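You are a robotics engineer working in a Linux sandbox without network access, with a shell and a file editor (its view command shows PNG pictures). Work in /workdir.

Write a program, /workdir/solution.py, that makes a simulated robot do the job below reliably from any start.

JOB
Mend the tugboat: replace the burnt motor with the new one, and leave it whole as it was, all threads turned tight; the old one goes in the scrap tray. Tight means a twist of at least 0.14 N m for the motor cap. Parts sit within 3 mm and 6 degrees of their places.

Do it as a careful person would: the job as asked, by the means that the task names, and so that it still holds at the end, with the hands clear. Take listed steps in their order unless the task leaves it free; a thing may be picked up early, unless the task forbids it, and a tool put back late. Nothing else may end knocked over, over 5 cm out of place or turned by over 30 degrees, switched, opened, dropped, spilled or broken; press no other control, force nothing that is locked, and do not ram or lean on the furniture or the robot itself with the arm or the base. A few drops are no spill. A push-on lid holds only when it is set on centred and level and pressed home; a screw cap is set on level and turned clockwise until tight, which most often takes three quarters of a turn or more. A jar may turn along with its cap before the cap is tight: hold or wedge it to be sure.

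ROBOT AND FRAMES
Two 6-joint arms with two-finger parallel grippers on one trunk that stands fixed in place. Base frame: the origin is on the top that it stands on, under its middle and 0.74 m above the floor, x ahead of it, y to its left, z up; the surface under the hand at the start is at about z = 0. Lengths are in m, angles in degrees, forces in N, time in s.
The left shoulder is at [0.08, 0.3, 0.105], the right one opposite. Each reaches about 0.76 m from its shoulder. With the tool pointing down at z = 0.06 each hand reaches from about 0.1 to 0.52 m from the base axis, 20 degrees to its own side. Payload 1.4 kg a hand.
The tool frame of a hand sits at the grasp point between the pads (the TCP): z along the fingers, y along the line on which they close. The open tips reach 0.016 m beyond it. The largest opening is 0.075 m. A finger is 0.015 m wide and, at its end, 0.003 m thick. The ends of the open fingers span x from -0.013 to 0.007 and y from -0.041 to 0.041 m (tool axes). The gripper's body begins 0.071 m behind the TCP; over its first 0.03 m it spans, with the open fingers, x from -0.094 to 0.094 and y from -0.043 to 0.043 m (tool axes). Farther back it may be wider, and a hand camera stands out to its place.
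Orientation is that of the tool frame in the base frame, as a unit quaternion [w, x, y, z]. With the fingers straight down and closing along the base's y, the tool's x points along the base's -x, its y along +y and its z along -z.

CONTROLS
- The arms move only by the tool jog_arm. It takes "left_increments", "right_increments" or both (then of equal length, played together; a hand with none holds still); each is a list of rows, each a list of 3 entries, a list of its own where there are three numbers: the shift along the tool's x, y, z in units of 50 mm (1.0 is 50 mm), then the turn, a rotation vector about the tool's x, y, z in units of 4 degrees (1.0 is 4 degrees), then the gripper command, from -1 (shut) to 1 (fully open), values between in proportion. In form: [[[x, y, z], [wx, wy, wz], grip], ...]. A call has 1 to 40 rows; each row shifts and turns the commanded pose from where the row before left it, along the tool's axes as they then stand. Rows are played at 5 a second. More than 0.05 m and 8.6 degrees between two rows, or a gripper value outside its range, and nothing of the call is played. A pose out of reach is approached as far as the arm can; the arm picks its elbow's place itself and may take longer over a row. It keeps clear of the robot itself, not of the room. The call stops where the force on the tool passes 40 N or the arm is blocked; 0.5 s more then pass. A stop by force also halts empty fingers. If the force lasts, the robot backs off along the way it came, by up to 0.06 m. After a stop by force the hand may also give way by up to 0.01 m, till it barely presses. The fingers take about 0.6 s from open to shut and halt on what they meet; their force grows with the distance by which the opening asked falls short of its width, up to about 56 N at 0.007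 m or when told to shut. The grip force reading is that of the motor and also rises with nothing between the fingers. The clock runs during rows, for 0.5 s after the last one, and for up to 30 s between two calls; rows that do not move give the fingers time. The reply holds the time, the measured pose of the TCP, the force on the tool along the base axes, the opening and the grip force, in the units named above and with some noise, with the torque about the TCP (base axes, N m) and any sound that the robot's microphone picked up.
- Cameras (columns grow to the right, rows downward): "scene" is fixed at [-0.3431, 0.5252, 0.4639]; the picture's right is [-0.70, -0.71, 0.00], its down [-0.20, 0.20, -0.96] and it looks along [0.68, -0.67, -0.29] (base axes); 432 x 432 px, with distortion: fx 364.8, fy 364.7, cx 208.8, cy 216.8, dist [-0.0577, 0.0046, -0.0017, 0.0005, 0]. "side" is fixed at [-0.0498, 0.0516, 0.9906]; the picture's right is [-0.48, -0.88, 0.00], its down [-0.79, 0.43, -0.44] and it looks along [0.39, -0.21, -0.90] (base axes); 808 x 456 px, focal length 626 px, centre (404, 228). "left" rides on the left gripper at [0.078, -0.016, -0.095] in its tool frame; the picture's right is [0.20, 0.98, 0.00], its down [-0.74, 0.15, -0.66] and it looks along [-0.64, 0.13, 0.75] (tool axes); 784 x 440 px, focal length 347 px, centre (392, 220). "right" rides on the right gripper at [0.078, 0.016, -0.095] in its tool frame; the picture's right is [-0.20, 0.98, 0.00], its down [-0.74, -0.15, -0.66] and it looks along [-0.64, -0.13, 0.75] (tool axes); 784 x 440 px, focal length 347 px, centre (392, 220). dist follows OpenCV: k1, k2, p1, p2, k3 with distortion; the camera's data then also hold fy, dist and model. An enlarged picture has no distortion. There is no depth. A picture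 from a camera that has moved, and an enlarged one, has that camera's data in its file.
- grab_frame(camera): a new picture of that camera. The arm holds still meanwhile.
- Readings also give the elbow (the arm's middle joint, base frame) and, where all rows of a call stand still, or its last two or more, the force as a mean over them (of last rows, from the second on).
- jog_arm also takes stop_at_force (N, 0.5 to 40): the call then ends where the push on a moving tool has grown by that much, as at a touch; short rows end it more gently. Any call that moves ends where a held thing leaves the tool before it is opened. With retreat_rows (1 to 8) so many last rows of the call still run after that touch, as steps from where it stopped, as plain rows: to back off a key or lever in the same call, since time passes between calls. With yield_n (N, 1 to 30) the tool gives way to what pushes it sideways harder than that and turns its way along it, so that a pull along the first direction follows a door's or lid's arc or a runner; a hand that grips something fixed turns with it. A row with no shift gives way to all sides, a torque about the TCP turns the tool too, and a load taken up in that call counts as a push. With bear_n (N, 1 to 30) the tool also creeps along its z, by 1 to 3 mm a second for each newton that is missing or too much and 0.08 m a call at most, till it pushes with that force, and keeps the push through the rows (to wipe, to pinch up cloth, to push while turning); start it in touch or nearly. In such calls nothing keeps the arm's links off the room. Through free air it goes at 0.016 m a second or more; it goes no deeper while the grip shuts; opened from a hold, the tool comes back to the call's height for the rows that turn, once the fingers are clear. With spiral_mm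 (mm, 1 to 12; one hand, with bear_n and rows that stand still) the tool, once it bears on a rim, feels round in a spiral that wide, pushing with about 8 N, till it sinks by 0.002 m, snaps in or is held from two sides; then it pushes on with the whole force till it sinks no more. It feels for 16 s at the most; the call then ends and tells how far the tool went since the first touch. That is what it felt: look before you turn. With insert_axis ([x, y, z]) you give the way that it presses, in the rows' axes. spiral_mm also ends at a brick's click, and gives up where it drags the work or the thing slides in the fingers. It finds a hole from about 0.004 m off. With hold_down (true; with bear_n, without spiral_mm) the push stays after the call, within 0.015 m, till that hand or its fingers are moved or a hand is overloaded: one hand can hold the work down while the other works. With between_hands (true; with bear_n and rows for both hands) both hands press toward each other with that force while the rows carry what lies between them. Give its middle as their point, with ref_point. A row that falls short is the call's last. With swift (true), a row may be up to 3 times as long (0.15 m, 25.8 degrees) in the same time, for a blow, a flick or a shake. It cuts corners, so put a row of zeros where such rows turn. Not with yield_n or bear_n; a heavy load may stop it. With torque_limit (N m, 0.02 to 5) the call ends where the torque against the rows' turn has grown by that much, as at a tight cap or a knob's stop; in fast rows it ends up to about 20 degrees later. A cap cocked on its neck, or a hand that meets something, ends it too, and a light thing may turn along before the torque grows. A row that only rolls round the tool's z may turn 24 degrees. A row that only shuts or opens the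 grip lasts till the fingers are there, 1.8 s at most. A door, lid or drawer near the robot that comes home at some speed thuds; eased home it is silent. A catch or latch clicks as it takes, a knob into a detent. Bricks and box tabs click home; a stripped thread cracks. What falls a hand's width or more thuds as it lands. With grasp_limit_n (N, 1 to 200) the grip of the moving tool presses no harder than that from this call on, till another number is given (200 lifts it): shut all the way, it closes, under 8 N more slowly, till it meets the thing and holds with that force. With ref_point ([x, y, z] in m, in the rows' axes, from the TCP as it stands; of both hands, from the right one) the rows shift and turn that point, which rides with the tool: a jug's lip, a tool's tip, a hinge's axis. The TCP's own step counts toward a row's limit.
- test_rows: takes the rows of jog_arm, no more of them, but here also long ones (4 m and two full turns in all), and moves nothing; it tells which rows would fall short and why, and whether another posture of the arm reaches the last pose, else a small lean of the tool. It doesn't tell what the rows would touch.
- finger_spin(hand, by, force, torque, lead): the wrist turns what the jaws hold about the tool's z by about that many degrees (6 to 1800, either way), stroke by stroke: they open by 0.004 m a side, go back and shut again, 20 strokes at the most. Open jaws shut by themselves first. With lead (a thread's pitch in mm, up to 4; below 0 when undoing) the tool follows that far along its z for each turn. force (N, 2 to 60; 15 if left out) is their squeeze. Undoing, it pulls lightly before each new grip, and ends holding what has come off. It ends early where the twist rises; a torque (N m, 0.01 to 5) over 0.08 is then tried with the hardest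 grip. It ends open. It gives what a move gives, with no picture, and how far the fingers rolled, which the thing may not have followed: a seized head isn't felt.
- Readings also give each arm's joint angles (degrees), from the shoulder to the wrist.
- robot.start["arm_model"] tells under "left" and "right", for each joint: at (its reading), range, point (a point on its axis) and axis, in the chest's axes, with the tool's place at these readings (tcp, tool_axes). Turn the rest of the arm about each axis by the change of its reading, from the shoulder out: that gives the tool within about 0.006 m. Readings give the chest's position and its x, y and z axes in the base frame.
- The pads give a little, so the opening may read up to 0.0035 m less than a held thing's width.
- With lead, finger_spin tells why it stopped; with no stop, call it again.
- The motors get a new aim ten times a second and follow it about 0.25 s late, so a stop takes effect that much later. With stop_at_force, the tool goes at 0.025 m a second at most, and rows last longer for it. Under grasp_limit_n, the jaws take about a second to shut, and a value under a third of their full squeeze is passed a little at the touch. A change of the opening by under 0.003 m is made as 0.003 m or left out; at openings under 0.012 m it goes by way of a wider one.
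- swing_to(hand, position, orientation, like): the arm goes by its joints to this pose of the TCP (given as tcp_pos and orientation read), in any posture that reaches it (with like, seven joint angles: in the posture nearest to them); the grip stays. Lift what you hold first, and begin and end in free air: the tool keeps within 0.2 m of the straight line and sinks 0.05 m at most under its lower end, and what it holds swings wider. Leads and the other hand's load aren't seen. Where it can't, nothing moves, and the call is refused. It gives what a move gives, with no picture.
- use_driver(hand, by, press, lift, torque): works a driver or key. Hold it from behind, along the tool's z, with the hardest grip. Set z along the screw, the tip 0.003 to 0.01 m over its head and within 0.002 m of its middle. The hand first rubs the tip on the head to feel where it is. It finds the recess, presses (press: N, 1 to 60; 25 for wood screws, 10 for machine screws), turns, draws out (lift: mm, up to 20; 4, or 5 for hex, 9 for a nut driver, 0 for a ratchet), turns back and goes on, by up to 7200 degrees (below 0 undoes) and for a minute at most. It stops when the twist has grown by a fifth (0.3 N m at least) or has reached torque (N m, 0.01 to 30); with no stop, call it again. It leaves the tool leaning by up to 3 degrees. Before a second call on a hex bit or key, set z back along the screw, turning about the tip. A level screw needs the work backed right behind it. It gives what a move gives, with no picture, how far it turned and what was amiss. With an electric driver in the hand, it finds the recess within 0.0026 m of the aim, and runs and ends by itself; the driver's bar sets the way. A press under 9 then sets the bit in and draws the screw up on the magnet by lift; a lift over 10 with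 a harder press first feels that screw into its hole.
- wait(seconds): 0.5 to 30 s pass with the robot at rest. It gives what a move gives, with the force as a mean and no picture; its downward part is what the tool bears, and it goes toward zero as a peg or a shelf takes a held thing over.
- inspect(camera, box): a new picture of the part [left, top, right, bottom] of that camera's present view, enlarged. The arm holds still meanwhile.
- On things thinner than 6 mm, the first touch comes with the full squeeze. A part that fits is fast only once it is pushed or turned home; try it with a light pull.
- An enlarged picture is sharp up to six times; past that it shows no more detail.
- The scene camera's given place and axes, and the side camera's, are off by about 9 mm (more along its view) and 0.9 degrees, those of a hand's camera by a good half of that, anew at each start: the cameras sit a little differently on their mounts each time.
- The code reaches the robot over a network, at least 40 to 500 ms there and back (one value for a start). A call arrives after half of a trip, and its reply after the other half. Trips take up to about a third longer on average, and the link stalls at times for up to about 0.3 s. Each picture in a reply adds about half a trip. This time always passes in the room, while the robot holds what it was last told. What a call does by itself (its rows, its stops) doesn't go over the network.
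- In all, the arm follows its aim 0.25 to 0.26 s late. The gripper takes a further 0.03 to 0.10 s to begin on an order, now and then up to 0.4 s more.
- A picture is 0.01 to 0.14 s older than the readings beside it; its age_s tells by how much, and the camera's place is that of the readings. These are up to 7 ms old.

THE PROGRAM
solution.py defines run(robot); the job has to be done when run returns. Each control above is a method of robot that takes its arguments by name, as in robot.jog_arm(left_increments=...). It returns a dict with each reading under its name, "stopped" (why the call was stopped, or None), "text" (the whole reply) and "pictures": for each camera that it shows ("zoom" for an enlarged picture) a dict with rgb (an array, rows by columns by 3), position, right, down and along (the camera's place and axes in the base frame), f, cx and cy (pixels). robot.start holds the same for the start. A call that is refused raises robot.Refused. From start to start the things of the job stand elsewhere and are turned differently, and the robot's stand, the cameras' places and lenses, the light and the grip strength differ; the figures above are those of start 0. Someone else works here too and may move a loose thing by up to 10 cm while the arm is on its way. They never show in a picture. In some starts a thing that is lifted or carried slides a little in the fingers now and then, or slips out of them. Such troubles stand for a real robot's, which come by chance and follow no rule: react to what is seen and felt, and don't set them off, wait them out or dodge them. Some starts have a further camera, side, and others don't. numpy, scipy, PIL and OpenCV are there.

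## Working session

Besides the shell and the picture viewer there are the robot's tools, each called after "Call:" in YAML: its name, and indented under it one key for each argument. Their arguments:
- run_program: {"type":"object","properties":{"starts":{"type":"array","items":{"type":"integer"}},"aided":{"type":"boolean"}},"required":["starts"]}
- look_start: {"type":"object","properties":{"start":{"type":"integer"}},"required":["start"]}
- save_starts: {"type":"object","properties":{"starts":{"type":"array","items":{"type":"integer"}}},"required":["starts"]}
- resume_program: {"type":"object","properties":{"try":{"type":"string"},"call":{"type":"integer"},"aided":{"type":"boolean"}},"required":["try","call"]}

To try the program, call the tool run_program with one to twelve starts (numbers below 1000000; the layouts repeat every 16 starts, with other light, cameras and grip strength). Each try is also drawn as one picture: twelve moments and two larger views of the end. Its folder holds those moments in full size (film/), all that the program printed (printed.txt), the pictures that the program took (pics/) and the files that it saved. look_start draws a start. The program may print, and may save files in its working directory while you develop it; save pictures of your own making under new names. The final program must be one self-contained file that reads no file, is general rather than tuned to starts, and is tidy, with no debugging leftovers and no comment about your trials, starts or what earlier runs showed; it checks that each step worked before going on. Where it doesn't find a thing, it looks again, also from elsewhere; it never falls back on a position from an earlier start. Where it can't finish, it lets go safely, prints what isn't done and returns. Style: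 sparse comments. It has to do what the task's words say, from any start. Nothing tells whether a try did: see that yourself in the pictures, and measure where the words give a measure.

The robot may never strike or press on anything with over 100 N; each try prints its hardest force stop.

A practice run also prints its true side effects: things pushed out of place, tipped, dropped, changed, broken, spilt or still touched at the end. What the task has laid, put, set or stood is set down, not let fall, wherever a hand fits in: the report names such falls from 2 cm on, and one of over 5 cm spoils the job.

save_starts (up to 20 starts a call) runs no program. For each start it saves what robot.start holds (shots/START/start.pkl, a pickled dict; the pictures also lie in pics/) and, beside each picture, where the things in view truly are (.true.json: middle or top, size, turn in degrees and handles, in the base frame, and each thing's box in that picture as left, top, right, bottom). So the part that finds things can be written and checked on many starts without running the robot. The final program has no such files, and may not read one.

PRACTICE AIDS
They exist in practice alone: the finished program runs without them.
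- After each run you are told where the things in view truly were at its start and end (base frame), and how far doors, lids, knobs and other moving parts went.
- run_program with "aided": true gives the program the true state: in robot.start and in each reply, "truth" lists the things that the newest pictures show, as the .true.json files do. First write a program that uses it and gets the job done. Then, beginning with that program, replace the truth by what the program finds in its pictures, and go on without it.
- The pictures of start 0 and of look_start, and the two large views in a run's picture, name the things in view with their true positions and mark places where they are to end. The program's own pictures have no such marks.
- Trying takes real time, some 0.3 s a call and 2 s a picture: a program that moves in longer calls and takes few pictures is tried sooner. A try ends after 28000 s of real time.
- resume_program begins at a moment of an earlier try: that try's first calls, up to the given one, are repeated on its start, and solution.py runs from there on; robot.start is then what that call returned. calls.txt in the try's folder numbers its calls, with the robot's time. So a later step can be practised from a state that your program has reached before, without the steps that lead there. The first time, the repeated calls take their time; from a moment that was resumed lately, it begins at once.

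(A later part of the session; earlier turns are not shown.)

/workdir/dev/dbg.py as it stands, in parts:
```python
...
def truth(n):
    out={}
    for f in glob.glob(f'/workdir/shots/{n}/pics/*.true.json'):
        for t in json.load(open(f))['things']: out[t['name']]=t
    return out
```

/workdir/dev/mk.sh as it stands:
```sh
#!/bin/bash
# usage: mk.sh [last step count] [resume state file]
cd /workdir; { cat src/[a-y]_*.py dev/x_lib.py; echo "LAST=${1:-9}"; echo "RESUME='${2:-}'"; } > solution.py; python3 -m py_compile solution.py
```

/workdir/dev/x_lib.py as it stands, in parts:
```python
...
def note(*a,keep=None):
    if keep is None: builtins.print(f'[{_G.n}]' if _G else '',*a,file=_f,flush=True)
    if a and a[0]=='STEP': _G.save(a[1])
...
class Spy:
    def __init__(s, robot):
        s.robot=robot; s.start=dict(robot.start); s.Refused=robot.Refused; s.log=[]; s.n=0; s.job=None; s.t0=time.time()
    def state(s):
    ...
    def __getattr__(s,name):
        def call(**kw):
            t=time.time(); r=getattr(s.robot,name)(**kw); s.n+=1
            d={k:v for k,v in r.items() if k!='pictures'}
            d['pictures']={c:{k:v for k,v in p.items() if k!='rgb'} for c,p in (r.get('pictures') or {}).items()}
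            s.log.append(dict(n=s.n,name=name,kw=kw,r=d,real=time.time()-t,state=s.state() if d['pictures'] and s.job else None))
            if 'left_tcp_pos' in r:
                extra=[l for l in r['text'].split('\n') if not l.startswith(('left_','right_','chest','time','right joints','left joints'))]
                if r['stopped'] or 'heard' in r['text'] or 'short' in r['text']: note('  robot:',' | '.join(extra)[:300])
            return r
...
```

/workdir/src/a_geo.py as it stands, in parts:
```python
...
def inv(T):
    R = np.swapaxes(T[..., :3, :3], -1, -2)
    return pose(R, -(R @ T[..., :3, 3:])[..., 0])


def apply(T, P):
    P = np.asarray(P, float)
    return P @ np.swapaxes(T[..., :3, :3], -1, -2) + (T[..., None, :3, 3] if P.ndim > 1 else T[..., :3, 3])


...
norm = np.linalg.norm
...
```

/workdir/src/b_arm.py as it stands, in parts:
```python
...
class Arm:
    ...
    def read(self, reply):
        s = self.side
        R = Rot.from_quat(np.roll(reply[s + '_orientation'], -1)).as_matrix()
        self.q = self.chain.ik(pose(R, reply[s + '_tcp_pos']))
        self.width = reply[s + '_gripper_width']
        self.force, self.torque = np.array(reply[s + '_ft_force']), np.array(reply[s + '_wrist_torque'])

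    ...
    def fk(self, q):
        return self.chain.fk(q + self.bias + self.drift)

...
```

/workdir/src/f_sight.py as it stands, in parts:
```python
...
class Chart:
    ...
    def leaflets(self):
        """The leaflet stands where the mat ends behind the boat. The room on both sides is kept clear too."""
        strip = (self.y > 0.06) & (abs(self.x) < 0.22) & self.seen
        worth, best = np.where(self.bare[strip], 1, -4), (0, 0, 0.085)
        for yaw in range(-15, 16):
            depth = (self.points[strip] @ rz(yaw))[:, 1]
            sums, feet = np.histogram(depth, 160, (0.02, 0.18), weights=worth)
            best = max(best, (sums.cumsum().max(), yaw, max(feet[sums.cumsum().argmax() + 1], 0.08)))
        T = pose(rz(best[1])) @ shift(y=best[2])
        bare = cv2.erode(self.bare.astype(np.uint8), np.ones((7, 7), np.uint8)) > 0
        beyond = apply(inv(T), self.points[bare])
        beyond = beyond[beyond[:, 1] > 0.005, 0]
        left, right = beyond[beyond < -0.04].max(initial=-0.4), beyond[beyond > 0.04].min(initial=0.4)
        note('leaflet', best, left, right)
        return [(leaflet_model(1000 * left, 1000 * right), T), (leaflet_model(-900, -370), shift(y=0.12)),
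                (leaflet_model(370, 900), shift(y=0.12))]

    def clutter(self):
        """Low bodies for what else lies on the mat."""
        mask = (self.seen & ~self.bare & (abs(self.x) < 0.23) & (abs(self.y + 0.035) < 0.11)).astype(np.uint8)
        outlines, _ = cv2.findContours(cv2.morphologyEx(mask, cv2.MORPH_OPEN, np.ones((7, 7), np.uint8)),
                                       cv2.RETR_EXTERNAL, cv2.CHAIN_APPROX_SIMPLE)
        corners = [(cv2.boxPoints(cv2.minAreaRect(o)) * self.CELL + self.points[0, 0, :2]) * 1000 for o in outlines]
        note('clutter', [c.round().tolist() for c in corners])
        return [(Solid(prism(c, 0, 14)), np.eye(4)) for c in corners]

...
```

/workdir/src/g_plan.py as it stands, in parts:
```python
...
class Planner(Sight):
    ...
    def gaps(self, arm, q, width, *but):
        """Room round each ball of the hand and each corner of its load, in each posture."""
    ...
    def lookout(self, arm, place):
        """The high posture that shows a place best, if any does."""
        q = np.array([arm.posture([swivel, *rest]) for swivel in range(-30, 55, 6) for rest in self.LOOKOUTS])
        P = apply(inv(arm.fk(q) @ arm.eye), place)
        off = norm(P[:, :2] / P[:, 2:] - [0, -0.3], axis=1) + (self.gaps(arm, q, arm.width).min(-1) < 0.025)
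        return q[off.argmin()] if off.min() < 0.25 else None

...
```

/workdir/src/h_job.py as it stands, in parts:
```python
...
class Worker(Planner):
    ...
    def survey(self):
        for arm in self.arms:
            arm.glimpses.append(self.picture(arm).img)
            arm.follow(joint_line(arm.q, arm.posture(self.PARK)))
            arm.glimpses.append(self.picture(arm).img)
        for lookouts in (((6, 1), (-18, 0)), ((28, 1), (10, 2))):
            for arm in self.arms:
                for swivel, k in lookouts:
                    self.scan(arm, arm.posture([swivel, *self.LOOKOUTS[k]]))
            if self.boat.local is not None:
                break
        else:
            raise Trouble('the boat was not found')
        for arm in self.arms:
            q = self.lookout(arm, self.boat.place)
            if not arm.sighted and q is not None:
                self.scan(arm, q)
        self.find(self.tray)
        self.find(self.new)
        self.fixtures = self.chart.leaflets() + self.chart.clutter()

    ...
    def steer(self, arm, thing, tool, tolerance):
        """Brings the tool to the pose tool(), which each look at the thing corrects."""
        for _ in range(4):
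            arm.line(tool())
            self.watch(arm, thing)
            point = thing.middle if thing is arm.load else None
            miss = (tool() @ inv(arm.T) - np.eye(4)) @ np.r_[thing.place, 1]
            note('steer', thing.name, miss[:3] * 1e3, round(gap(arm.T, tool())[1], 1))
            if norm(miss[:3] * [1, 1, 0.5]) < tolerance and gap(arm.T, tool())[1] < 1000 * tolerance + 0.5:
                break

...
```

```bash
cd /workdir; cat > dev/o.sh <<'E'
#!/bin/bash
# o.sh run [grep pattern]
sed -E 's/array\(//g; s/\]\)/]/g; s/ +/ /g; s/\[ /[/g; s/np.float[0-9]*//g' /workdir/runs/$1/out.txt | grep -E "${2:-.}" | cut -c1-${W:-190}
E
chmod +x dev/o.sh; for n in 2 4 7; do dev/o.sh 030_start$n | grep -v leaflet; done; dev/o.sh 030_start0 | head -40
```

```text
[0] STEP find the boat, the tray and the new motor
[0] real 0 cpu 1
[8] eye right 0.77 184 [-0.64 3.65 -12.12 -4.02 -8.07 4.27]
[8] search boat [(0.09, [236., 122.]), (0.05, [390., 48.]), (0.04, [293., -55.])]
[8] try boat 0.83 235
[8] see boat 0.83 235 [-26.5 0.2 -0.3 -14.8 35.5 -32.7]
[8] see boat 0.86 185 [-0.1 0.1 -0.1 2. 1.1 0. ]
[8] search tray [(0.32, [307., -56.])]
[8] try tray 0.86 69
[8] see tray 0.86 69 [3.4 4.7 0.3 0.1 0.2 -309.8]
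[8] search new motor [(0.25, [85., 113.]), (0.24, [57., 155.]), (0.2, [51., 155.]), (0.2, [17., 65.]), (0.18, [-50., -13.]), (0.18, [-30., 79.]), (0.18, [442., -13.]), (0.17, [66., 202.]), (
[9] try new motor 0.85 188
[9] see new motor 0.85 188 [2.2 -3.5 5.2 -15.1 -3.3 -14. ]
[11] see boat 0.68 76 [6. 4.9 0.4 2.1 -1.9 -13.2]
[14] eye left 0.78 194 [6.63 -8.38 -10.9 9.14 -1.43 -5.54]
[14] see boat 0.81 253 [-11.1 -22.3 2.5 -31.3 2.8 65.8]
[16] see boat 0.94 246 [-6.3 0.8 -1.2 2.4 11.1 5.8]
[16] clutter [[[136.0, -114.0], [228.0, -114.0], [228.0, -26.0], [136.0, -26.0]], [[-196.0, -140.0], [-126.0, -140.0], [-126.0, -104.0], [-196.0, -104.0]]]
[16] PRINT The tugboat is mended.
[17] real 52 cpu 9
[0] STEP find the boat, the tray and the new motor
[0] real 0 cpu 1
[8] eye right 0.8 159 [-1.99 1.39 -0.62 3.98 2.49 -0.65]
[8] search boat [(0.23, [409., -5.]), (0.05, [327., -179.]), (0.04, [554., -104.])]
[8] try boat 0.95 399
[8] see boat 0.95 399 [2.3 -1.4 11.5 30.9 17.4 -33.3]
[8] see boat 0.99 285 [0. 0. 0.1 0.6 0.3 0. ]
[8] search tray [(0.32, [322., -197.])]
[8] try tray 0.94 61
[8] see tray 0.94 61 [0.1 0.3 1.3 1.4 -1.2 -45.8]
[8] search new motor [(0.22, [280., -216.]), (0.21, [59., 207.]), (0.2, [334., -150.]), (0.2, [9., 67.]), (0.18, [279., 118.]), (0.16, [438., -158.]), (0.15, [104., 202.]), (0.15, [512., -13
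[9] try new motor 0.31 39
[10] try new motor 0.46 43
[11] try new motor 0.3 41
[13] see boat 0.84 196 [9.5 7.1 -1.5 7.2 -9.1 -9.7]
[13] search new motor [(0.23, [303., -251.]), (0.2, [10., 46.]), (0.18, [80., 202.]), (0.18, [252., 113.]), (0.16, [41., 203.]), (0.14, [52., 3.]), (0.14, [487., -242.]), (0.12, [10., 15.]),
[14] try new motor 0.3 40
[15] try new motor 0.29 71
[16] try new motor 0.21 26
[19] eye left 0.8 149 [-8.53 0.54 3.99 -9.47 -6.17 2.58]
[19] see boat 0.89 210 [16.4 16.9 21. 85.7 -31. -18.5]
[19] search new motor [(0.25, [159., 210.]), (0.2, [486., 274.]), (0.2, [73., -194.]), (0.19, [39., -190.]), (0.17, [-3., -50.]), (0.15, [259., 117.]), (0.15, [279., 116.]), (0.15, [260., 18
[20] try new motor 0.95 191
[20] see new motor 0.95 191 [1.1 -0.9 1.4 5.1 -6.9 36.9]
[22] see boat 0.89 167 [-2.4 -0.2 -4. -2.6 4.9 4. ]
[22] clutter [[[134.0, -114.0], [228.0, -114.0], [228.0, -32.0], [134.0, -32.0]], [[-196.0, -140.0], [-126.0, -140.0], [-126.0, -104.0], [-196.0, -104.0]]]
[22] PRINT The tugboat is mended.
[23] real 76 cpu 17
[0] STEP find the boat, the tray and the new motor
[0] real 0 cpu 1
[8] eye right 0.79 165 [-3.9 0.82 -3.74 -0.99 -1.85 0.08]
[8] search boat [(0.19, [282., 44.]), (0.06, [403., -91.]), (0.04, [228., -139.])]
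[8] try boat 0.92 348
[8] see boat 0.92 348 [-1.3 -3.2 -4.4 -94.4 16.3 -1.4]
[8] see boat 0.95 270 [0. -0. 0.2 -0.7 0. -0.1]
[8] search tray [(0.32, [233., -144.])]
[8] try tray 0.95 76
[8] see tray 0.95 76 [-0.8 0.4 0.6 0.1 1.3 40.4]
[8] search new motor [(0.24, [374., 35.]), (0.23, [374., 35.]), (0.2, [15., 3.]), (0.2, [382., 45.]), (0.2, [74., 193.]), (0.19, [40., 186.]), (0.19, [-34., 54.]), (0.18, [186., 161.]), (0.1
[9] try new motor 0.89 179
[9] see new motor 0.89 179 [2.2 2.2 -1.6 61.3 -7.6 1.1]
[11] see boat 0.86 196 [-1. 1.5 -4.4 -8.2 -1.2 -8.8]
[14] eye left 0.82 144 [-7.24 -5.28 8.19 -2.11 -4.13 0.66]
[14] see boat 0.95 319 [-4.5 -1.3 -10.2 27.2 57.3 -75.4]
[16] see boat 0.92 270 [-3.6 -2.1 -5.1 -7.8 10.8 2.2]
[16] clutter [[[132.0, -116.0], [228.0, -116.0], [228.0, -28.0], [132.0, -28.0]], [[-184.0, -138.0], [-126.0, -138.0], [-126.0, -102.0], [-184.0, -102.0]]]
[16] PRINT The tugboat is mended.
[17] real 63 cpu 10
[0] STEP find the boat, the tray and the new motor
[0] real 0 cpu 1
[8] eye right 0.84 149 [-1.01 -2.53 6.34 4.62 -2.87 -0.65]
[8] search boat [(0.29, [300., -161.]), (0.05, [461., -133.]), (0.04, [462., -7.]), (0.04, [514., -117.])]
[8] try boat 0.97 357
[8] see boat 0.97 357 [-0.6 -8.7 -0.4 6.3 -17.8 -272.4]
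[8] see boat 0.96 273 [0.1 -0. 0.1 -0.5 0.4 -0. ]
[8] leaflet (1332, 4, 0.115) -0.4 0.4
[8] search tray []
[8] search new motor [(0.24, [331., -2.]), (0.24, [330., -3.]), (0.23, [185., 165.]), (0.22, [185., 166.]), (0.19, [94., 202.]), (0.18, [-26., 74.]), (0.18, [-44., -27.]), (0.17, [183., -19.
[9] try new motor 0.9 175
[9] see new motor 0.9 175 [1.1 -0.9 -0.2 -81.4 -8.5 0.4]
[11] see boat 0.93 355 [7.2 1.4 -0.9 -0.5 -10.7 -6.5]
[11] leaflet (3926, 4, 0.115) -0.4 0.4
[11] search tray [(0.11, [225., -305.])]
[11] try tray 0.9 19
[14] eye left 0.83 150 [0.13 0.18 6.83 0.18 1.55 -0.06]
[14] unseen boat 0.79 110
[16] unseen boat 0.71 51
[18] see boat 0.97 244 [11.9 5.7 2.3 50.2 -24.8 -23.2]
[18] leaflet (4102, 4, 0.115) -0.4 0.4
[18] search tray []
[20] see boat 0.98 327 [-0.5 1.8 -0.3 3.2 13.7 0.2]
[20] leaflet (4673, 3, 0.113) -0.4 0.4
[20] search tray []
[22] see boat 0.77 89 [0.8 -1.6 -4.2 -7. 0.9 -0.6]
[22] leaflet (4697, 3, 0.114) -0.22781768403336047 0.4
[22] search tray []
[25] see boat 0.98 164 [-3.9 -0.2 1.5 4.5 8.1 6. ]
[25] leaflet (4697, 3, 0.114) -0.22781768403336047 0.4
[25] search tray []
[27] see boat 0.97 351 [3. -0.1 -2.1 -5.7 -5.7 -5.8]
[27] leaflet (4793, 3, 0.114) -0.22781768403336047 0.4
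[27] search tray [(0.18, [225., -324.])]
[27] try tray 0.94 31
[30] see boat 0.87 195 [-0.1 0.9 1. 6.4 -0.1 0.1]
[30] leaflet (4851, 3, 0.114) -0.22781768403336047 0.4
[30] search tray []
[32] see boat 0.68 150 [2.3 -0.7 -0.5 -1.5 -1.3 -3.2]
[32] leaflet (4854, 3, 0.114) -0.22781768403336047 0.4
```

```bash
cd /workdir; python3 - <<'E'
s=open('src/g_plan.py').read()
s=s.replace("""        P = apply(inv(arm.fk(q) @ arm.eye), place)
        off = norm(P[:, :2] / P[:, 2:] - [0, -0.3], axis=1) + (self.gaps(arm, q, arm.width).min(-1) < 0.025)
""","""        q = np.r_[q, q * [1, 1, 1, 1, -1, -1] + [0, 0, 0, 0, 180, 0]]
        P = apply(inv(arm.fk(q) @ arm.eye), place)
        off = norm(P[:, :2] / P[:, 2:] - [0, -0.3], axis=1) + abs(q - arm.q).max(1) / 2000
        off += self.gaps(arm, q, arm.width).min(-1) < 0.025
""").replace("if off.min() < 0.25 else None","if off.min() < 0.3 else None")
open('src/g_plan.py','w').write(s)
s=open('src/f_sight.py').read()
s=s.replace('''    def clutter(self):
        """Low bodies for what else lies on the mat."""
        mask = (self.seen & ~self.bare & (abs(self.x) < 0.23) & (abs(self.y + 0.035) < 0.11)).astype(np.uint8)
        outlines, _ = cv2.findContours(cv2.morphologyEx(mask, cv2.MORPH_OPEN, np.ones((7, 7), np.uint8)),
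                                       cv2.RETR_EXTERNAL, cv2.CHAIN_APPROX_SIMPLE)
''','''    def clutter(self, boat, known):
        """Low bodies for what lies on the mat besides the known things."""
        mask = self.seen & ~self.bare & (abs(self.x) < 0.23) & (abs(self.y + 0.035) < 0.11)
        for thing in known:
            mask &= norm(self.points - apply(inv(boat.T), thing.place), axis=-1) > thing.radius + 0.004
        mask = cv2.morphologyEx(mask.astype(np.uint8), cv2.MORPH_OPEN, np.ones((7, 7), np.uint8))
        outlines, _ = cv2.findContours(mask, cv2.RETR_EXTERNAL, cv2.CHAIN_APPROX_SIMPLE)
''')
s=s.replace("        note('leaflet', best, left, right)\n","")
open('src/f_sight.py','w').write(s)
s=open('src/h_job.py').read()
s=s.replace("self.chart.clutter()","self.chart.clutter(self.boat, [self.tray, self.new])\n        note('leaflet', self.fixtures[0][1][:2, 3], self.fixtures[0][0].v[[0, -1], 0])")
s=s.replace("            point = thing.middle if thing is arm.load else None\n","")
open('src/h_job.py','w').write(s)
s=open('dev/x_lib.py').read()
s=s.replace("""    if keep is None: b""","""    if a and a[0] in('seated','stroked','insert','set','clasp','measure') and _G.truth:
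        key='cap' if a[0]=='stroked' else a[1]; t=[v for k,v in _G.truth.items() if key in k]
        if t: a+=('TRUE',t[0]['n'],t[0].get('centre'),t[0].get('tilt'),t[0].get('foot_top_z'))
    if keep is None: b""")
s=s.replace("s.job=None; s.t0","s.job=None; s.truth={}; s.t0")
s=s.replace("            if 'left_tcp_pos' in r:\n","            for t in r.get('truth') or []: s.truth[t['name']]=dict(t,n=s.n)\n            if 'left_tcp_pos' in r:\n")
open('dev/x_lib.py','w').write(s)
E
dev/mk.sh
```

```text
(no output)
```

Call:
run_program:
  starts: [0,3,6,7]
  aided: true

```text
start 0: the program ran to its end; ended at 108 s after 36 calls; force stops 0; side effects: none; picture: runs/031_start0/film.png
truly, at the start (base frame, m): new motor middle [0.337, 0.005, 0.012], turned -49.0 degrees; boat cabin middle [0.297, -0.16, 0.08], turned -90.0 degrees; scrap tray top [0.227, -0.345, 0.004], turned -90.0 degrees; push pin middle [0.357, 0.285, 0.017], turned -90.0 degrees; push pin middle [0.357, 0.231, 0.017], turned -90.0 degrees; drive link middle [0.324, 0.286, 0.017], turned -90.0 degrees; link stand middle [0.337, 0.258, 0.009], turned -90.0 degrees; drive link middle [0.324, 0.232, 0.017], turned -90.0 degrees; leaflet middle [0.507, -0.14, 0.133], turned -86.0 degrees; leaflet middle [0.531, 0.43, 0.133], turned -90.0 degrees; drive motor middle [0.244, 0.29, 0.008], turned -84.0 degrees; drive motor middle [0.244, 0.23, 0.008], turned -94.0 degrees; scrap tray middle [0.227, -0.345, 0.011], turned -90.0 degrees; drive cover middle [0.167, 0.28, 0.006], turned -94.0 degrees; drive cover middle [0.167, 0.19, 0.006], turned -87.0 degrees; motor stand middle [0.177, 0.0, 0.006], turned -90.0 degrees
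truly, at the end (base frame, m): new motor middle [0.337, 0.005, 0.012], turned -49.0 degrees; boat cabin middle [0.297, -0.16, 0.08], turned -90.0 degrees; scrap tray top [0.227, -0.345, 0.004], turned -90.0 degrees; drive motor middle [0.244, 0.29, 0.008], turned -84.0 degrees; drive cover middle [0.167, 0.28, 0.006], turned -94.0 degrees; scrap tray middle [0.227, -0.345, 0.011], turned -90.0 degrees; drive motor middle [0.244, 0.23, 0.008], turned -94.0 degrees; drive link middle [0.324, 0.286, 0.017], turned -90.0 degrees; drive link middle [0.324, 0.232, 0.017], turned -90.0 degrees; drive cover middle [0.167, 0.19, 0.006], turned -87.0 degrees; push pin middle [0.357, 0.285, 0.017], turned -90.0 degrees; link stand middle [0.337, 0.258, 0.009], turned -90.0 degrees; push pin middle [0.357, 0.231, 0.017], turned -90.0 degrees; leaflet middle [0.507, -0.14, 0.133], turned -86.0 degrees; leaflet middle [0.531, 0.43, 0.133], turned -90.0 degrees; motor stand middle [0.177, 0.0, 0.006], turned -90.0 degrees
Stopped: the tray was not found. Not done: find the boat, the tray and the new motor; take the cabin off; unscrew the cap; set the cap aside; put the burnt motor in the tray; put the new motor in; set the cap on; turn the cap tight; put the cabin back.

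start 3: the program ran to its end; ended at 795 s after 508 calls; force stops 0; side effects: none; picture: runs/031_start3/film.png
truly, at the start (base frame, m): new motor middle [0.328, 0.027, 0.018], turned -168.0 degrees; boat cabin middle [0.397, 0.09, 0.08], turned -90.0 degrees; scrap tray top [0.327, -0.095, 0.004], turned -90.0 degrees; motor stand middle [0.277, 0.25, 0.006], turned -90.0 degrees; drive link middle [0.424, 0.482, 0.017], turned -90.0 degrees; push pin middle [0.457, 0.481, 0.017], turned -90.0 degrees; drive motor middle [0.344, 0.48, 0.008], turned -94.0 degrees; drive cover middle [0.267, 0.44, 0.006], turned -87.0 degrees; scrap tray middle [0.327, -0.095, 0.011], turned -90.0 degrees; link stand middle [0.437, 0.508, 0.009], turned -90.0 degrees; drive link middle [0.424, 0.536, 0.017], turned -90.0 degrees; push pin middle [0.457, 0.535, 0.017], turned -90.0 degrees; leaflet middle [0.599, 0.0, 0.133], turned -92.0 degrees; leaflet middle [0.631, 0.68, 0.133], turned -90.0 degrees
truly, at the end (base frame, m): new motor middle [0.397, 0.09, 0.063], turned -153.0 degrees; motor cap middle [0.397, 0.09, 0.071], turned -82.0 degrees; boat cabin middle [0.397, 0.09, 0.08], turned -90.0 degrees; burnt motor middle [0.336, -0.099, 0.022], turned -89.0 degrees; scrap tray top [0.327, -0.095, 0.004], turned -90.0 degrees; motor stand middle [0.277, 0.25, 0.006], turned -90.0 degrees; drive cover middle [0.267, 0.44, 0.006], turned -87.0 degrees; scrap tray middle [0.327, -0.095, 0.011], turned -90.0 degrees; drive link middle [0.424, 0.482, 0.017], turned -90.0 degrees; push pin middle [0.457, 0.481, 0.017], turned -90.0 degrees; link stand middle [0.437, 0.508, 0.009], turned -90.0 degrees
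Trying again: the cabin did not snap home.
Trying again: the cabin did not snap home.
Trying again: the cabin did not snap home.
The tugboat is mended.

start 6: the program ran to its end; ended at 573 s after 404 calls; force stops 0; side effects: none; picture: runs/031_start6/film.png
truly, at the start (base frame, m): new motor middle [0.307, 0.181, 0.018], turned 24.0 degrees; boat cabin middle [0.297, -0.01, 0.08], turned -90.0 degrees; scrap tray top [0.227, -0.195, 0.004], turned -90.0 degrees; push pin middle [0.357, 0.381, 0.017], turned -90.0 degrees; drive link middle [0.324, 0.382, 0.017], turned -90.0 degrees; scrap tray middle [0.227, -0.195, 0.011], turned -90.0 degrees; link stand middle [0.337, 0.408, 0.009], turned -90.0 degrees; push pin middle [0.357, 0.435, 0.017], turned -90.0 degrees; drive link middle [0.324, 0.436, 0.017], turned -90.0 degrees; drive motor middle [0.244, 0.38, 0.008], turned -94.0 degrees; leaflet middle [0.482, -0.136, 0.133], turned -100.0 degrees; drive motor middle [0.244, 0.44, 0.008], turned -84.0 degrees; drive cover middle [0.167, 0.34, 0.006], turned -87.0 degrees; motor stand middle [0.177, 0.15, 0.006], turned -90.0 degrees; drive cover middle [0.167, 0.43, 0.006], turned -94.0 degrees; leaflet middle [0.531, 0.58, 0.133], turned -90.0 degrees
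truly, at the end (base frame, m): new motor middle [0.297, -0.01, 0.063], turned 32.0 degrees; motor cap middle [0.297, -0.01, 0.077], turned -75.0 degrees; boat cabin middle [0.177, -0.06, 0.036], turned -89.0 degrees; scrap tray top [0.227, -0.195, 0.004], turned -90.0 degrees; drive cover middle [0.167, 0.34, 0.006], turned -87.0 degrees; drive motor middle [0.244, 0.38, 0.008], turned -94.0 degrees; scrap tray middle [0.227, -0.195, 0.011], turned -90.0 degrees; drive link middle [0.324, 0.382, 0.017], turned -90.0 degrees; drive cover middle [0.167, 0.43, 0.006], turned -94.0 degrees; drive motor middle [0.244, 0.44, 0.008], turned -84.0 degrees; push pin middle [0.357, 0.381, 0.017], turned -90.0 degrees; drive link middle [0.324, 0.436, 0.017], turned -90.0 degrees; motor stand middle [0.177, 0.15, 0.006], turned -90.0 degrees; link stand middle [0.337, 0.408, 0.009], turned -90.0 degrees; push pin middle [0.357, 0.435, 0.017], turned -90.0 degrees; leaflet middle [0.482, -0.136, 0.133], turned -100.0 degrees
Trying again: the fingers missed the burnt motor.
Trying again: the fingers missed the burnt motor.
Trying again: the fingers missed the burnt motor.
Trying again: the boat could not be made out.
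Trying again: the boat could not be made out.
Trying again: the boat could not be made out.
Stopped: the cap could not be turned. Not done: turn the cap tight; put the cabin back.

start 7: the program ran to its end; ended at 476 s after 252 calls; force stops 0; side effects: none; picture: runs/031_start7/film.png
truly, at the start (base frame, m): new motor middle [0.391, 0.028, 0.012], turned 91.0 degrees; boat cabin middle [0.297, 0.04, 0.08], turned -90.0 degrees; scrap tray top [0.227, -0.145, 0.004], turned -90.0 degrees; push pin middle [0.357, 0.431, 0.017], turned -90.0 degrees; drive link middle [0.324, 0.432, 0.017], turned -90.0 degrees; link stand middle [0.337, 0.458, 0.009], turned -90.0 degrees; push pin middle [0.357, 0.485, 0.017], turned -90.0 degrees; drive link middle [0.324, 0.486, 0.017], turned -90.0 degrees; drive motor middle [0.244, 0.43, 0.008], turned -94.0 degrees; scrap tray middle [0.227, -0.145, 0.011], turned -90.0 degrees; leaflet middle [0.508, 0.057, 0.133], turned -94.0 degrees; motor stand middle [0.177, 0.2, 0.006], turned -90.0 degrees; drive motor middle [0.244, 0.49, 0.008], turned -84.0 degrees; drive cover middle [0.167, 0.39, 0.006], turned -87.0 degrees; drive cover middle [0.167, 0.48, 0.006], turned -94.0 degrees; leaflet middle [0.531, 0.63, 0.133], turned -90.0 degrees
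truly, at the end (base frame, m): new motor middle [0.391, 0.028, 0.012], turned 91.0 degrees; motor cap middle [0.356, 0.241, 0.015], turned 7.0 degrees; boat cabin middle [0.179, 0.102, 0.036], turned -76.0 degrees; burnt motor middle [0.231, -0.151, 0.022], turned -90.0 degrees; scrap tray top [0.227, -0.145, 0.004], turned -90.0 degrees; drive cover middle [0.167, 0.39, 0.006], turned -87.0 degrees; motor stand middle [0.177, 0.2, 0.006], turned -90.0 degrees; drive motor middle [0.244, 0.43, 0.008], turned -94.0 degrees; drive link middle [0.324, 0.432, 0.017], turned -90.0 degrees; scrap tray middle [0.227, -0.145, 0.011], turned -90.0 degrees; push pin middle [0.357, 0.431, 0.017], turned -90.0 degrees; drive cover middle [0.167, 0.48, 0.006], turned -94.0 degrees; drive motor middle [0.244, 0.49, 0.008], turned -84.0 degrees; link stand middle [0.337, 0.458, 0.009], turned -90.0 degrees; drive link middle [0.324, 0.486, 0.017], turned -90.0 degrees; push pin middle [0.357, 0.485, 0.017], turned -90.0 degrees
Trying again: the fingers missed the burnt motor.
Trying again: the fingers missed the burnt motor.
Trying again: the fingers missed the burnt motor.
Trying again: the fingers missed the burnt motor.
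Trying again: the fingers missed the burnt motor.
Trying again: the fingers missed the burnt motor.
Trying again: no grasp was found for the new motor.
Trying again: no grasp was found for the new motor.
Trying again: no grasp was found for the new motor.
Trying again: no grasp was found for the new motor.
Trying again: no grasp was found for the new motor.
Trying again: no grasp was found for the new motor.
Trying again: no grasp was found for the new motor.
Trying again: no grasp was found for the new motor.
Stopped: the new motor could not be moved. Not done: put the new motor in; set the cap on; turn the cap tight; put the cabin back.
```

```bash
cd /workdir; dev/o.sh 031_start3 | grep -vE "see |search|try " | awk '/STEP unscrew/{p=1} /STEP set the cap aside/{p=0} !p || /stroked|pulled|stroke|robot/' | awk '/STEP turn the cap tight/{p=1} /STEP put the cabin/{p=0} !p || /stroked|stroke|robot/' | head -190 | cut -c1-170
```

```text
[0] STEP find the boat, the tray and the new motor
[0] real 0 cpu 1
[8] eye right 0.8 179 [6.14 2.37 -7.46 -9.04 -4.51 5.15]
[13] eye left 0.8 163 [-4.27 1.81 -2.06 4.24 -6.12 -3.8 ]
[19] clutter [[[-196.0, -140.0], [-126.0, -140.0], [-126.0, -102.0], [-196.0, -102.0]]]
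[19] leaflet [0. 0.11] [-0.4 0.4]
[19] STEP take the cabin off
[19] real 81 cpu 24
[19] choose cabin left 0 0 1.2 0.9 24
[24] measure cabin 0.98 218 [-0.4 -0.4 -0.5 -5.3 -3.4 -0.8] TRUE 24 [0.397, 0.09, 0.08] 0 [0.044, 0.116]
[27] measure cabin 0.99 222 [-0.2 0.1 0.2 -1.4 -0.1 1.4] TRUE 27 [0.397, 0.09, 0.08] 0 [0.044, 0.116]
[27] steer cabin [-1.1 1.05 -2.68] 0.6
[30] measure cabin 0.98 240 [1.2 0.1 0.2 2. 3.8 -0. ] TRUE 30 [0.397, 0.09, 0.08] 0 [0.044, 0.116]
[30] steer cabin [1.09 1.35 0.54] 0.6
[33] measure cabin 0.93 240 [0.1 -0. 0.1 -1.1 -1.2 -0.3] TRUE 33 [0.397, 0.09, 0.08] 0 [0.044, 0.116]
[33] steer cabin [1.48 0.57 2.24] 0.5
[36] measure cabin 0.94 241 [-0. -0.1 -0.2 -1.6 1.5 -2.4] TRUE 36 [0.397, 0.09, 0.08] 0 [0.044, 0.116]
[36] steer cabin [-0.26 1.37 1.92] 0.2
[39] measure cabin 0.95 244 [0.1 0.1 0.2 0.7 -1.7 -0.1] TRUE 39 [0.397, 0.09, 0.08] 0 [0.044, 0.116]
[39] steer cabin [-0.28 1.18 1.92] 0.1
[42] measure cabin 0.93 238 [-0.1 -0.1 -0.2 -0.6 1.7 0.3] TRUE 42 [0.397, 0.09, 0.08] 0 [0.044, 0.116]
[42] steer cabin [0.18 -0.12 1.82] 0.3
[43] robot: heard: pop
[43] clasp cabin 0.0524 0.054 TRUE 43 [0.397, 0.09, 0.08] 0 [0.044, 0.116]
[45] measure cabin 0.91 245 [-0.7 -0.3 -1.7 5.5 -5.7 3.1] TRUE 45 [0.397, 0.09, 0.134] 0 [0.098, 0.17]
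[45] target cabin 0.7 [270.5 146.92 0. ]
[48] measure cabin 0.91 243 [0. -0. -0.1 0.8 -2.1 1. ] TRUE 48 [0.276, 0.154, 0.085] 1 [0.048, 0.122]
[50] robot: stopped in row 5 (left hand): the force on the tool changed by as much as was asked; the commanded pose now lies on the row's line, as far along as the tool g
[50] set cabin [0.54 0.76 1.06 -0.76 -1.92 4.5 ] [-0.5 0.7 1.7] TRUE 50 [0.28, 0.15, 0.036] 1 [0.0, 0.073]
[53] stroke 3.8 left -20.0 [320 515]
[68] stroked 1 0.5 [0. 0.05 -0.09] [-7.2 7.6 0.2] [-0.35 0.86 -1.71 2.2 0.35 -1.93] TRUE 68 [0.397, 0.09, 0.072] 0 [0.057, 0.086]
[80] stroked 1 1.6 [-0.06 -0.19 -0.1 ] [-7. 7.8 -2.8] [-0.1 0.92 -1.03 1.79 0.65 -1.62] TRUE 80 [0.397, 0.09, 0.073] 0 [0.058, 0.087]
[89] stroked 1 2.6 [-0.09 -0.15 -0.1 ] [-8.1 7.1 -2.7] [-0.17 0.75 -0.87 1.72 0.27 -1.81] TRUE 89 [0.397, 0.09, 0.074] 0 [0.059, 0.088]
[98] stroked 1 3.5 [0.01 -0.13 -0.12] [-7.5 6.3 -0.8] [-0.1 1.08 -1.17 1.8 0.56 -1.38] TRUE 98 [0.397, 0.09, 0.075] 0 [0.06, 0.089]
[99] pulled 1.3531901001673647 [-11. 7.3 -6. ]
[108] stroked 1 4.7 [0.22 0.33 -0.12] [-6.4 5.5 -3.4] [-0.16 0.92 -0.98 1.82 0.52 -2.22] TRUE 108 [0.397, 0.09, 0.076] 0 [0.061, 0.09]
[109] pulled 1.913658679728536 [-7.9 4.5 -12.2]
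[118] stroked 1 5.6 [0.01 -0.17 -0.1 ] [-8.4 6.8 -1.1] [-0.38 1.16 -1.17 1.87 0.22 -1.81] TRUE 118 [0.397, 0.09, 0.078] 1 [0.063, 0.093]
[119] pulled 9.245956706337127 [-8.1 6.2 -3.6]
[121] STEP set the cap aside
[121] real 292 cpu 36
[121] target cap 1.2 [335.86 291.25 0. ]
[123] unseen boat 0.0 0
[124] measure cap 0.68 108 [-0.1 0.1 0.1 1. 1.8 0.6] TRUE 124 [0.34, 0.292, 0.044] 1 [0.029, 0.06]
[126] robot: stopped in row 5 (left hand): the force on the tool changed by as much as was asked; the commanded pose now lies on the row's line, as far along as the tool 
[126] set cap [0.45 -0.81 1.53 -2.64 0.62 -4.44] [0.4 -0.7 2.4] TRUE 126 [0.342, 0.291, 0.015] 1 [0.0, 0.03]
[129] STEP put the burnt motor in the tray
[129] real 313 cpu 38
[129] choose burnt motor left 4 1 1.1 0.7 1
[133] measure burnt motor 0.85 107 [-0.3 -0.5 0.3 -3.2 1.4 2.2] TRUE 133 [0.397, 0.09, 0.063] 0 [0.046, 0.081]
[136] measure burnt motor 0.88 107 [0. 0. 0.1 1. -0.6 1.3] TRUE 136 [0.397, 0.09, 0.063] 0 [0.046, 0.081]
[136] steer burnt motor [-1.16 -0.29 -2.51] 0.3
[139] measure burnt motor 0.83 101 [0. -0. -0. 0.3 1.1 1. ] TRUE 139 [0.397, 0.09, 0.063] 0 [0.046, 0.081]
[139] steer burnt motor [-0.3 -0.55 -0.66] 0.3
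[140] clasp burnt motor 0.0227 0.024 TRUE 140 [0.397, 0.09, 0.063] 0 [0.046, 0.081]
[142] measure burnt motor 0.91 147 [0.8 -0.2 -0.5 -2.6 7.5 -6.3] TRUE 142 [0.395, 0.091, 0.088] 1 [0.07, 0.106]
[142] target burnt motor 0.6 [328.45 -99.84 4.09]
[145] measure burnt motor 0.92 148 [0.2 0. -0.1 7.2 -2.2 8.5] TRUE 145 [0.337, -0.097, 0.05] 1 [0.032, 0.068]
[147] robot: stopped in row 5 (left hand): the force on the tool changed by as much as was asked; the commanded pose now lies on the row's line, as far along as the tool 
[147] set burnt motor [1.42 4.5 2.31 7.55 -9.62 3.15] [0.2 0.6 -0.1] TRUE 147 [0.336, -0.099, 0.022] 1 [0.004, 0.039]
[150] STEP put the new motor in
[150] real 350 cpu 42
[150] choose new motor left 14 4 1.5 0.5 1
[155] steer new motor [-2.55 -3.06 0.73] 1.1
[157] steer new motor [-0.87 0.2 -0.39] 0.3
[159] steer new motor [1.07 0.5 -3.65] 1.5
[161] steer new motor [0.92 1.66 -1.48] 2.1
[163] steer new motor [1.26 1.24 0.42] 0.4
[165] steer new motor [1.02 1.59 0.33] 0.2
[167] steer new motor [0.74 1.83 0.24] 0.9
[168] clasp new motor 0.0229 0.024 TRUE 168 [0.329, 0.026, 0.018] 1 [0.0, 0.035]
[170] measure new motor 0.85 173 [1.9 0.1 -0.1 12.9 -7.2 3.9] TRUE 170 [0.328, 0.028, 0.045] 2 [0.027, 0.063]
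[170] target new motor 1.0 [389.98 86.94 45.38]
[173] measure new motor 0.88 176 [-0.2 0.2 0.1 5.8 2.6 1.2] TRUE 173 [0.394, 0.087, 0.095] 0 [0.077, 0.112]
[176] measure new motor 0.87 173 [-0. 0. 0.1 0.3 0.8 -0.5] TRUE 176 [0.395, 0.089, 0.091] 1 [0.073, 0.109]
[176] steer new motor [1.17 0.41 1.38] 0.6
[179] measure new motor 0.89 177 [-0.1 0. 0.1 0. 0.8 -0.2] TRUE 179 [0.397, 0.089, 0.078] 1 [0.06, 0.096]
[179] steer new motor [-0.26 0.51 -0.26] 0.1
[182] measure new motor 0.86 171 [-0. 0. -0. 0.3 -0.2 -1.1] TRUE 182 [0.397, 0.09, 0.077] 1 [0.06, 0.095]
[182] steer new motor [-0.06 -0.05 0.25] 0.1
[183] robot: stopped in row 8 (left hand): the force on the tool changed by as much as was asked; the commanded pose now lies on the row's line, as far along as the tool 
[185] measure new motor 0.79 116 [-0.1 -0. 0.1 -4.5 -7.6 -1.8] TRUE 185 [0.397, 0.09, 0.064] 1 [0.046, 0.082]
[185] insert new motor (0, 0) [0.41 -0.1 0.54 -5.71 6.95 -1.15] [-0.4 -0.3 1.2] TRUE 185 [0.397, 0.09, 0.064] 1 [0.046, 0.082]
[189] measure new motor 0.86 154 [-0.3 0.1 -1.6 8.6 -9.6 1.9] TRUE 189 [0.397, 0.09, 0.063] 0 [0.046, 0.081]
[189] seated new motor [0.06 -0. -1.08 2.85 -2.63 0.78] TRUE 189 [0.397, 0.09, 0.063] 0 [0.046, 0.081]
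[189] STEP set the cap on
[189] real 414 cpu 48
[189] choose cap left 23 0 1.3 0.7 1
[194] steer cap [2.32 -1.25 3.11] 4.0
[196] steer cap [-1.42 -0.66 -0.63] 5.4
[198] steer cap [-0.35 0.09 -1.5 ] 0.5
[200] steer cap [1.6 0.9 0.53] 4.0
[202] steer cap [-0.76 1.11 -0.29] 2.0
[204] steer cap [-0.77 -0.65 0.13] 3.1
[206] steer cap [0.02 1.88 -0.48] 1.0
[207] clasp cap 0.0383 0.0392 TRUE 207 [0.342, 0.289, 0.015] 0 [0.0, 0.029]
[209] measure cap 0.73 115 [1.8 -0. 2.8 8.4 -41.1 -1.9] TRUE 209 [0.341, 0.289, 0.044] 3 [0.029, 0.06]
[209] target cap 0.8 [390.89 88.27 55.98]
[212] measure cap 0.75 118 [0. 0. -0. 0.3 -2.7 0.1] TRUE 212 [0.399, 0.088, 0.104] 1 [0.09, 0.119]
[215] measure cap 0.78 123 [-0. 0. 0. 0.5 -0.1 -0.3] TRUE 215 [0.399, 0.088, 0.104] 1 [0.09, 0.119]
[215] steer cap [-0.93 1.34 -4.93] 0.4
[218] measure cap 0.79 124 [-0.1 0. -0. 0. 2.9 -1.1] TRUE 218 [0.397, 0.09, 0.097] 1 [0.083, 0.112]
[218] steer cap [1.4 -0.17 2.07] 0.5
[221] measure cap 0.73 115 [0. -0. 0. -0.7 -2.8 1. ] TRUE 221 [0.399, 0.088, 0.098] 1 [0.083, 0.113]
[221] steer cap [-0.12 1.1 1.81] 0.2
[224] measure cap 0.77 122 [0. -0. -0. -3.3 -6.4 -3.3] TRUE 224 [0.393, 0.092, 0.081] 1 [0.066, 0.095]
[224] steer cap [4.95 -2.11 -0.29] 0.7
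[227] measure cap 0.86 136 [0.1 -0.1 -0.1 -0.2 1.6 2. ] TRUE 227 [0.398, 0.089, 0.08] 0 [0.066, 0.095]
[227] steer cap [0.51 0.71 0.17] 0.2
[230] measure cap 0.87 137 [-0.1 -0. 0.1 -1.8 1.7 0.6] TRUE 230 [0.398, 0.089, 0.08] 0 [0.065, 0.094]
[230] steer cap [0.53 0.5 0.41] 0.2
[233] measure cap 0.79 125 [0. 0. -0. 0.8 -1. -0.8] TRUE 233 [0.398, 0.09, 0.08] 0 [0.065, 0.094]
[233] steer cap [0.62 0.05 0.77] 0.2
[234] robot: stopped in row 3 (left hand): the force on the tool changed by as much as was asked; the commanded pose now lies on the row's line, as far along as the tool 
[236] measure cap 0.7 110 [-0.3 0.2 0.2 5.5 6.3 -5.2] TRUE 236 [0.397, 0.09, 0.077] 0 [0.062, 0.091]
[236] insert cap (0, 0) [-1.12 0.02 6.74 -7.86 12.58 1.51] [0.3 -0.4 -0.1] TRUE 236 [0.397, 0.09, 0.077] 0 [0.062, 0.091]
[240] measure cap 0.75 159 [-0. 0. 0.1 8.9 -12.9 -3.8] TRUE 240 [0.397, 0.09, 0.077] 0 [0.062, 0.091]
[240] seated cap [-1.17 0.04 6.83 1. -0.3 -2.26] TRUE 240 [0.397, 0.09, 0.077] 0 [0.062, 0.091]
[240] stroke 3.8 left -20.0 [320 515]
[258] stroked -1 6.5 [-0.11 -0.11 0.12] [-9.8 4. 0.3] [0.2 1.22 -0.95 1.34 -0.87 1.74] TRUE 258 [0.397, 0.09, 0.075] 0 [0.061, 0.09]
[273] stroked -1 5.8 [0.06 0.07 0.11] [-8.8 3.9 -0.7] [0.1 1.04 -0.85 1.57 -0.17 1.49] TRUE 273 [0.397, 0.09, 0.074] 0 [0.06, 0.089]
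[285] stroked -1 4.6 [-0.4 -0.52 0.06] [-11.7 5.6 -1.2] [0.31 0.98 -0.24 1.04 -0.1 1.66] TRUE 285 [0.397, 0.09, 0.073] 0 [0.059, 0.088]
[294] stroked -1 3.3 [0.14 0.23 0.14] [-9.5 3. -0.2] [0.27 1.64 -1.16 1.86 -0.39 1.95] TRUE 294 [0.397, 0.09, 0.072] 0 [0.058, 0.087]
[303] stroked -1 2.4 [-0.17 -0.3 0.12] [-9.9 3.8 0.3] [0.1 1.16 -0.69 1.4 -0.16 1.77] TRUE 303 [0.397, 0.09, 0.071] 0 [0.057, 0.086]
[315] stroked -1 1.3 [-0.2 -0.15 0.44] [-9.4 3.2 0.1] [0.12 1.09 -0.69 1.65 -0.86 4.06] TRUE 315 [0.397, 0.09, 0.071] 0 [0.056, 0.085]
[324] stroked -1 0.5 [0.04 -0.07 0.62] [-9.3 2.6 0. ] [0.01 1.72 -0.93 2.11 -1.09 4.79] TRUE 324 [0.397, 0.09, 0.071] 0 [0.056, 0.085]
[327] STEP put the cabin back
[327] real 671 cpu 65
[327] choose cabin left 0 0 1.0 0.3 1
[332] steer cabin [-1.35 1.25 -3.15] 1.0
[334] steer cabin [2.59 -0.87 5.07] 0.9
[336] steer cabin [0.86 0.18 0.93] 0.2
[338] steer cabin [-1.33 0.44 0.74] 0.4
[340] steer cabin [-0.65 -0.01 0.39] 0.3
[341] clasp cabin 0.0524 0.0543 TRUE 341 [0.28, 0.15, 0.036] 0 [0.0, 0.072]
[343] measure cabin 0.87 233 [0.3 -0.2 -0.9 2.7 1.4 3.4] TRUE 343 [0.28, 0.15, 0.089] 0 [0.053, 0.125]
[343] target cabin 1.0 [390.84 88.19 43.99]
[346] measure cabin 0.91 245 [1.9 -0.2 1.1 16.6 -28.2 -1.6] TRUE 346 [0.396, 0.09, 0.135] 1 [0.099, 0.172]
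[349] measure cabin 0.93 249 [-0. -0. 0. 0.6 0.3 0.7] TRUE 349 [0.398, 0.093, 0.13] 1 [0.094, 0.166]
[349] steer cabin [-0.78 -2.58 -1.08] 0.6
[352] measure cabin 0.93 251 [0. -0. -0. 0.4 -0.2 0.5] TRUE 352 [0.399, 0.091, 0.129] 1 [0.092, 0.165]
[352] steer cabin [-1.51 -1.62 -0.16] 0.4
[355] measure cabin 0.92 247 [-0. 0. 0. -0.3 -0. -0.4] TRUE 355 [0.397, 0.09, 0.127] 1 [0.091, 0.163]
[355] steer cabin [-0.34 -0.72 1.69] 0.3
[358] measure cabin 0.9 243 [-0.1 0.1 0.1 -2.8 0.7 -1.1] TRUE 358 [0.397, 0.089, 0.089] 1 [0.053, 0.126]
[358] steer cabin [0.36 2.02 -3.46] 0.6
[361] measure cabin 0.9 242 [0. -0. 0. 0.2 0.6 0.3] TRUE 361 [0.396, 0.089, 0.087] 1 [0.051, 0.124]
[361] steer cabin [1.1 2.04 -1.43] 0.7
[364] measure cabin 0.87 234 [0. -0. -0.1 0.6 -1.5 1.1] TRUE 364 [0.397, 0.088, 0.086] 1 [0.05, 0.123]
[364] steer cabin [0.23 2.61 -0.43] 0.5
[367] measure cabin 0.93 249 [-0. 0. 0.2 -1.3 2.9 -1.8] TRUE 367 [0.397, 0.089, 0.084] 0 [0.047, 0.12]
[367] steer cabin [0.15 1.37 2.51] 0.3
[370] measure cabin 0.93 213 [0. -0. -0.1 0.7 -0.2 0.9] TRUE 370 [0.397, 0.09, 0.082] 1 [0.045, 0.118]
[370] insert cabin (0, 0) [0.64 -0.53 1.49 5.67 -11.68 4.32] [7.1 -4.7 6.6] TRUE 370 [0.397, 0.09, 0.082] 1 [0.045, 0.118]
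[371] press [5.3 -4.2 8.9] [0.24 0.27 -0.08] [0.14 -0.29 0.43 -8.19 -5.84 2.63]
[372] press [5.7 -2.8 10.5] [0.25 0.31 -0.1 ] [0.1 -0.49 0.9 -13.81 -8.6 3.5 ]
[373] press [4.2 -1.9 10.9] [0.27 0.3 -0.13] [-0.14 -0.41 2.1 -16.39 -17.26 5.08]
[374] press [3.7 -2.1 13.4] [0.23 0.35 -0.16] [-0.03 -0.61 2.42 -20.67 -21.97 5.62]
[375] press [3.7 -1.9 14.1] [0.2 0.38 -0.21] [0.01 -0.81 2.53 -23.47 -24.75 6.01]
[376] press [2. -0.6 15.9] [0.19 0.4 -0.22] [0.02 -0.9 2.88 -27.46 -29.22 7.97]
[377] press [2. 0.3 17.6] [0.15 0.5 -0.21] [-0.25 -1.21 3.33 -30.26 -34.77 8.27]
[378] press [0.8 0.5 18.2] [0.11 0.54 -0.3 ] [-0.25 -1.21 3.69 -33.14 -40.91 8.53]
[379] press [1.3 0.8 20.2] [0.08 0.6 -0.33] [-0.18 -1.22 4.23 -34.52 -45.09 8.63]
[380] press [-0.3 1.9 22.3] [0.06 0.61 -0.3 ] [-0.42 -1.32 4.77 -38.53 -49.56 10.59]
[381] press [0.5 2.6 23.3] [0.1 0.67 -0.3 ] [-0.57 -1.42 4.96 -39.91 -53.72 10.69]
[382] press [-0.5 2.9 25.1] [0.06 0.69 -0.36] [-0.53 -1.42 5.41 -43.9 -58.2 12.65]
[383] press [-1.7 4.6 26.9] [0.02 0.7 -0.32] [-1.02 -1.34 6.15 -45.63 -62.62 11.35]
[384] pull [-7. 4.5 -4.8] [-0.28 -2.03 -6.98 3.9 -0.17 5.09]
[384] PRINT Trying again: the cabin did not snap home.
[385] target cabin 0.7 [390.86 88.16 43.99]
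[388] measure cabin 0.86 239 [0.1 -0.1 -2. 21.6 74.4 0.7] TRUE 388 [0.399, 0.094, 0.135] 4 [0.096, 0.174]
[391] measure cabin 0.85 235 [0. 0. -0.1 -1.6 -0.7 0.1] TRUE 391 [0.396, 0.088, 0.123] 1 [0.087, 0.16]
[391] steer cabin [1.19 0.39 5.11] 0.7
[394] measure cabin 0.87 242 [-0. 0. 0. -0.6 0.4 -0.4] TRUE 394 [0.396, 0.089, 0.125] 1 [0.088, 0.161]
[394] steer cabin [0.99 -0.49 3.93] 0.7
[397] measure cabin 0.84 233 [0. -0. -0. 0.5 -0.4 0.6] TRUE 397 [0.396, 0.089, 0.131] 1 [0.094, 0.168]
[397] steer cabin [0.63 -0.29 -2.35] 0.4
[400] measure cabin 0.87 241 [-0.1 -0. 0. 0.4 -0.4 0.6] TRUE 400 [0.399, 0.088, 0.09] 1 [0.053, 0.126]
[400] steer cabin [-1.54 2.36 -4.06] 0.8
[403] measure cabin 0.88 246 [0. 0. 0. 0. 0.7 -0.7] TRUE 403 [0.396, 0.09, 0.086] 1 [0.049, 0.122]
[403] steer cabin [0.72 0.7 -0.18] 0.3
[406] measure cabin 0.88 246 [-0. -0. -0. -0.2 -0. 0.2] TRUE 406 [0.397, 0.09, 0.086] 1 [0.049, 0.122]
[406] steer cabin [0.84 0.79 0.33] 0.4
[409] measure cabin 0.87 242 [0. 0. -0. 0.1 -0.5 -0. ] TRUE 409 [0.397, 0.09, 0.086] 1 [0.049, 0.122]
[409] steer cabin [0.01 0.05 0.19] 0.4
[410] robot: stopped in row 3 (left hand): the force on the tool changed by as much as was asked; the commanded pose now lies on the row's line, as far along as the tool 
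[412] measure cabin 0.89 213 [0. -0. 0. -0.2 2.1 0.2] TRUE 412 [0.397, 0.09, 0.081] 0 [0.045, 0.118]
[412] insert cabin (0, 0) [0.34 -0.28 1.55 -0.6 1.06 -5.34] [-0.3 -0.9 0.2] TRUE 412 [0.397, 0.09, 0.081] 0 [0.045, 0.118]
[413] press [6.1 -1.9 7.8] [0.08 0.21 -0.01] [0.06 -0.01 0.41 -0.01 0. 0. ]
[414] press [6.4 -2.8 8.9] [0.12 0.32 -0.04] [-0.22 0.08 0.77 -0.03 -2.77 -0.1 ]
```

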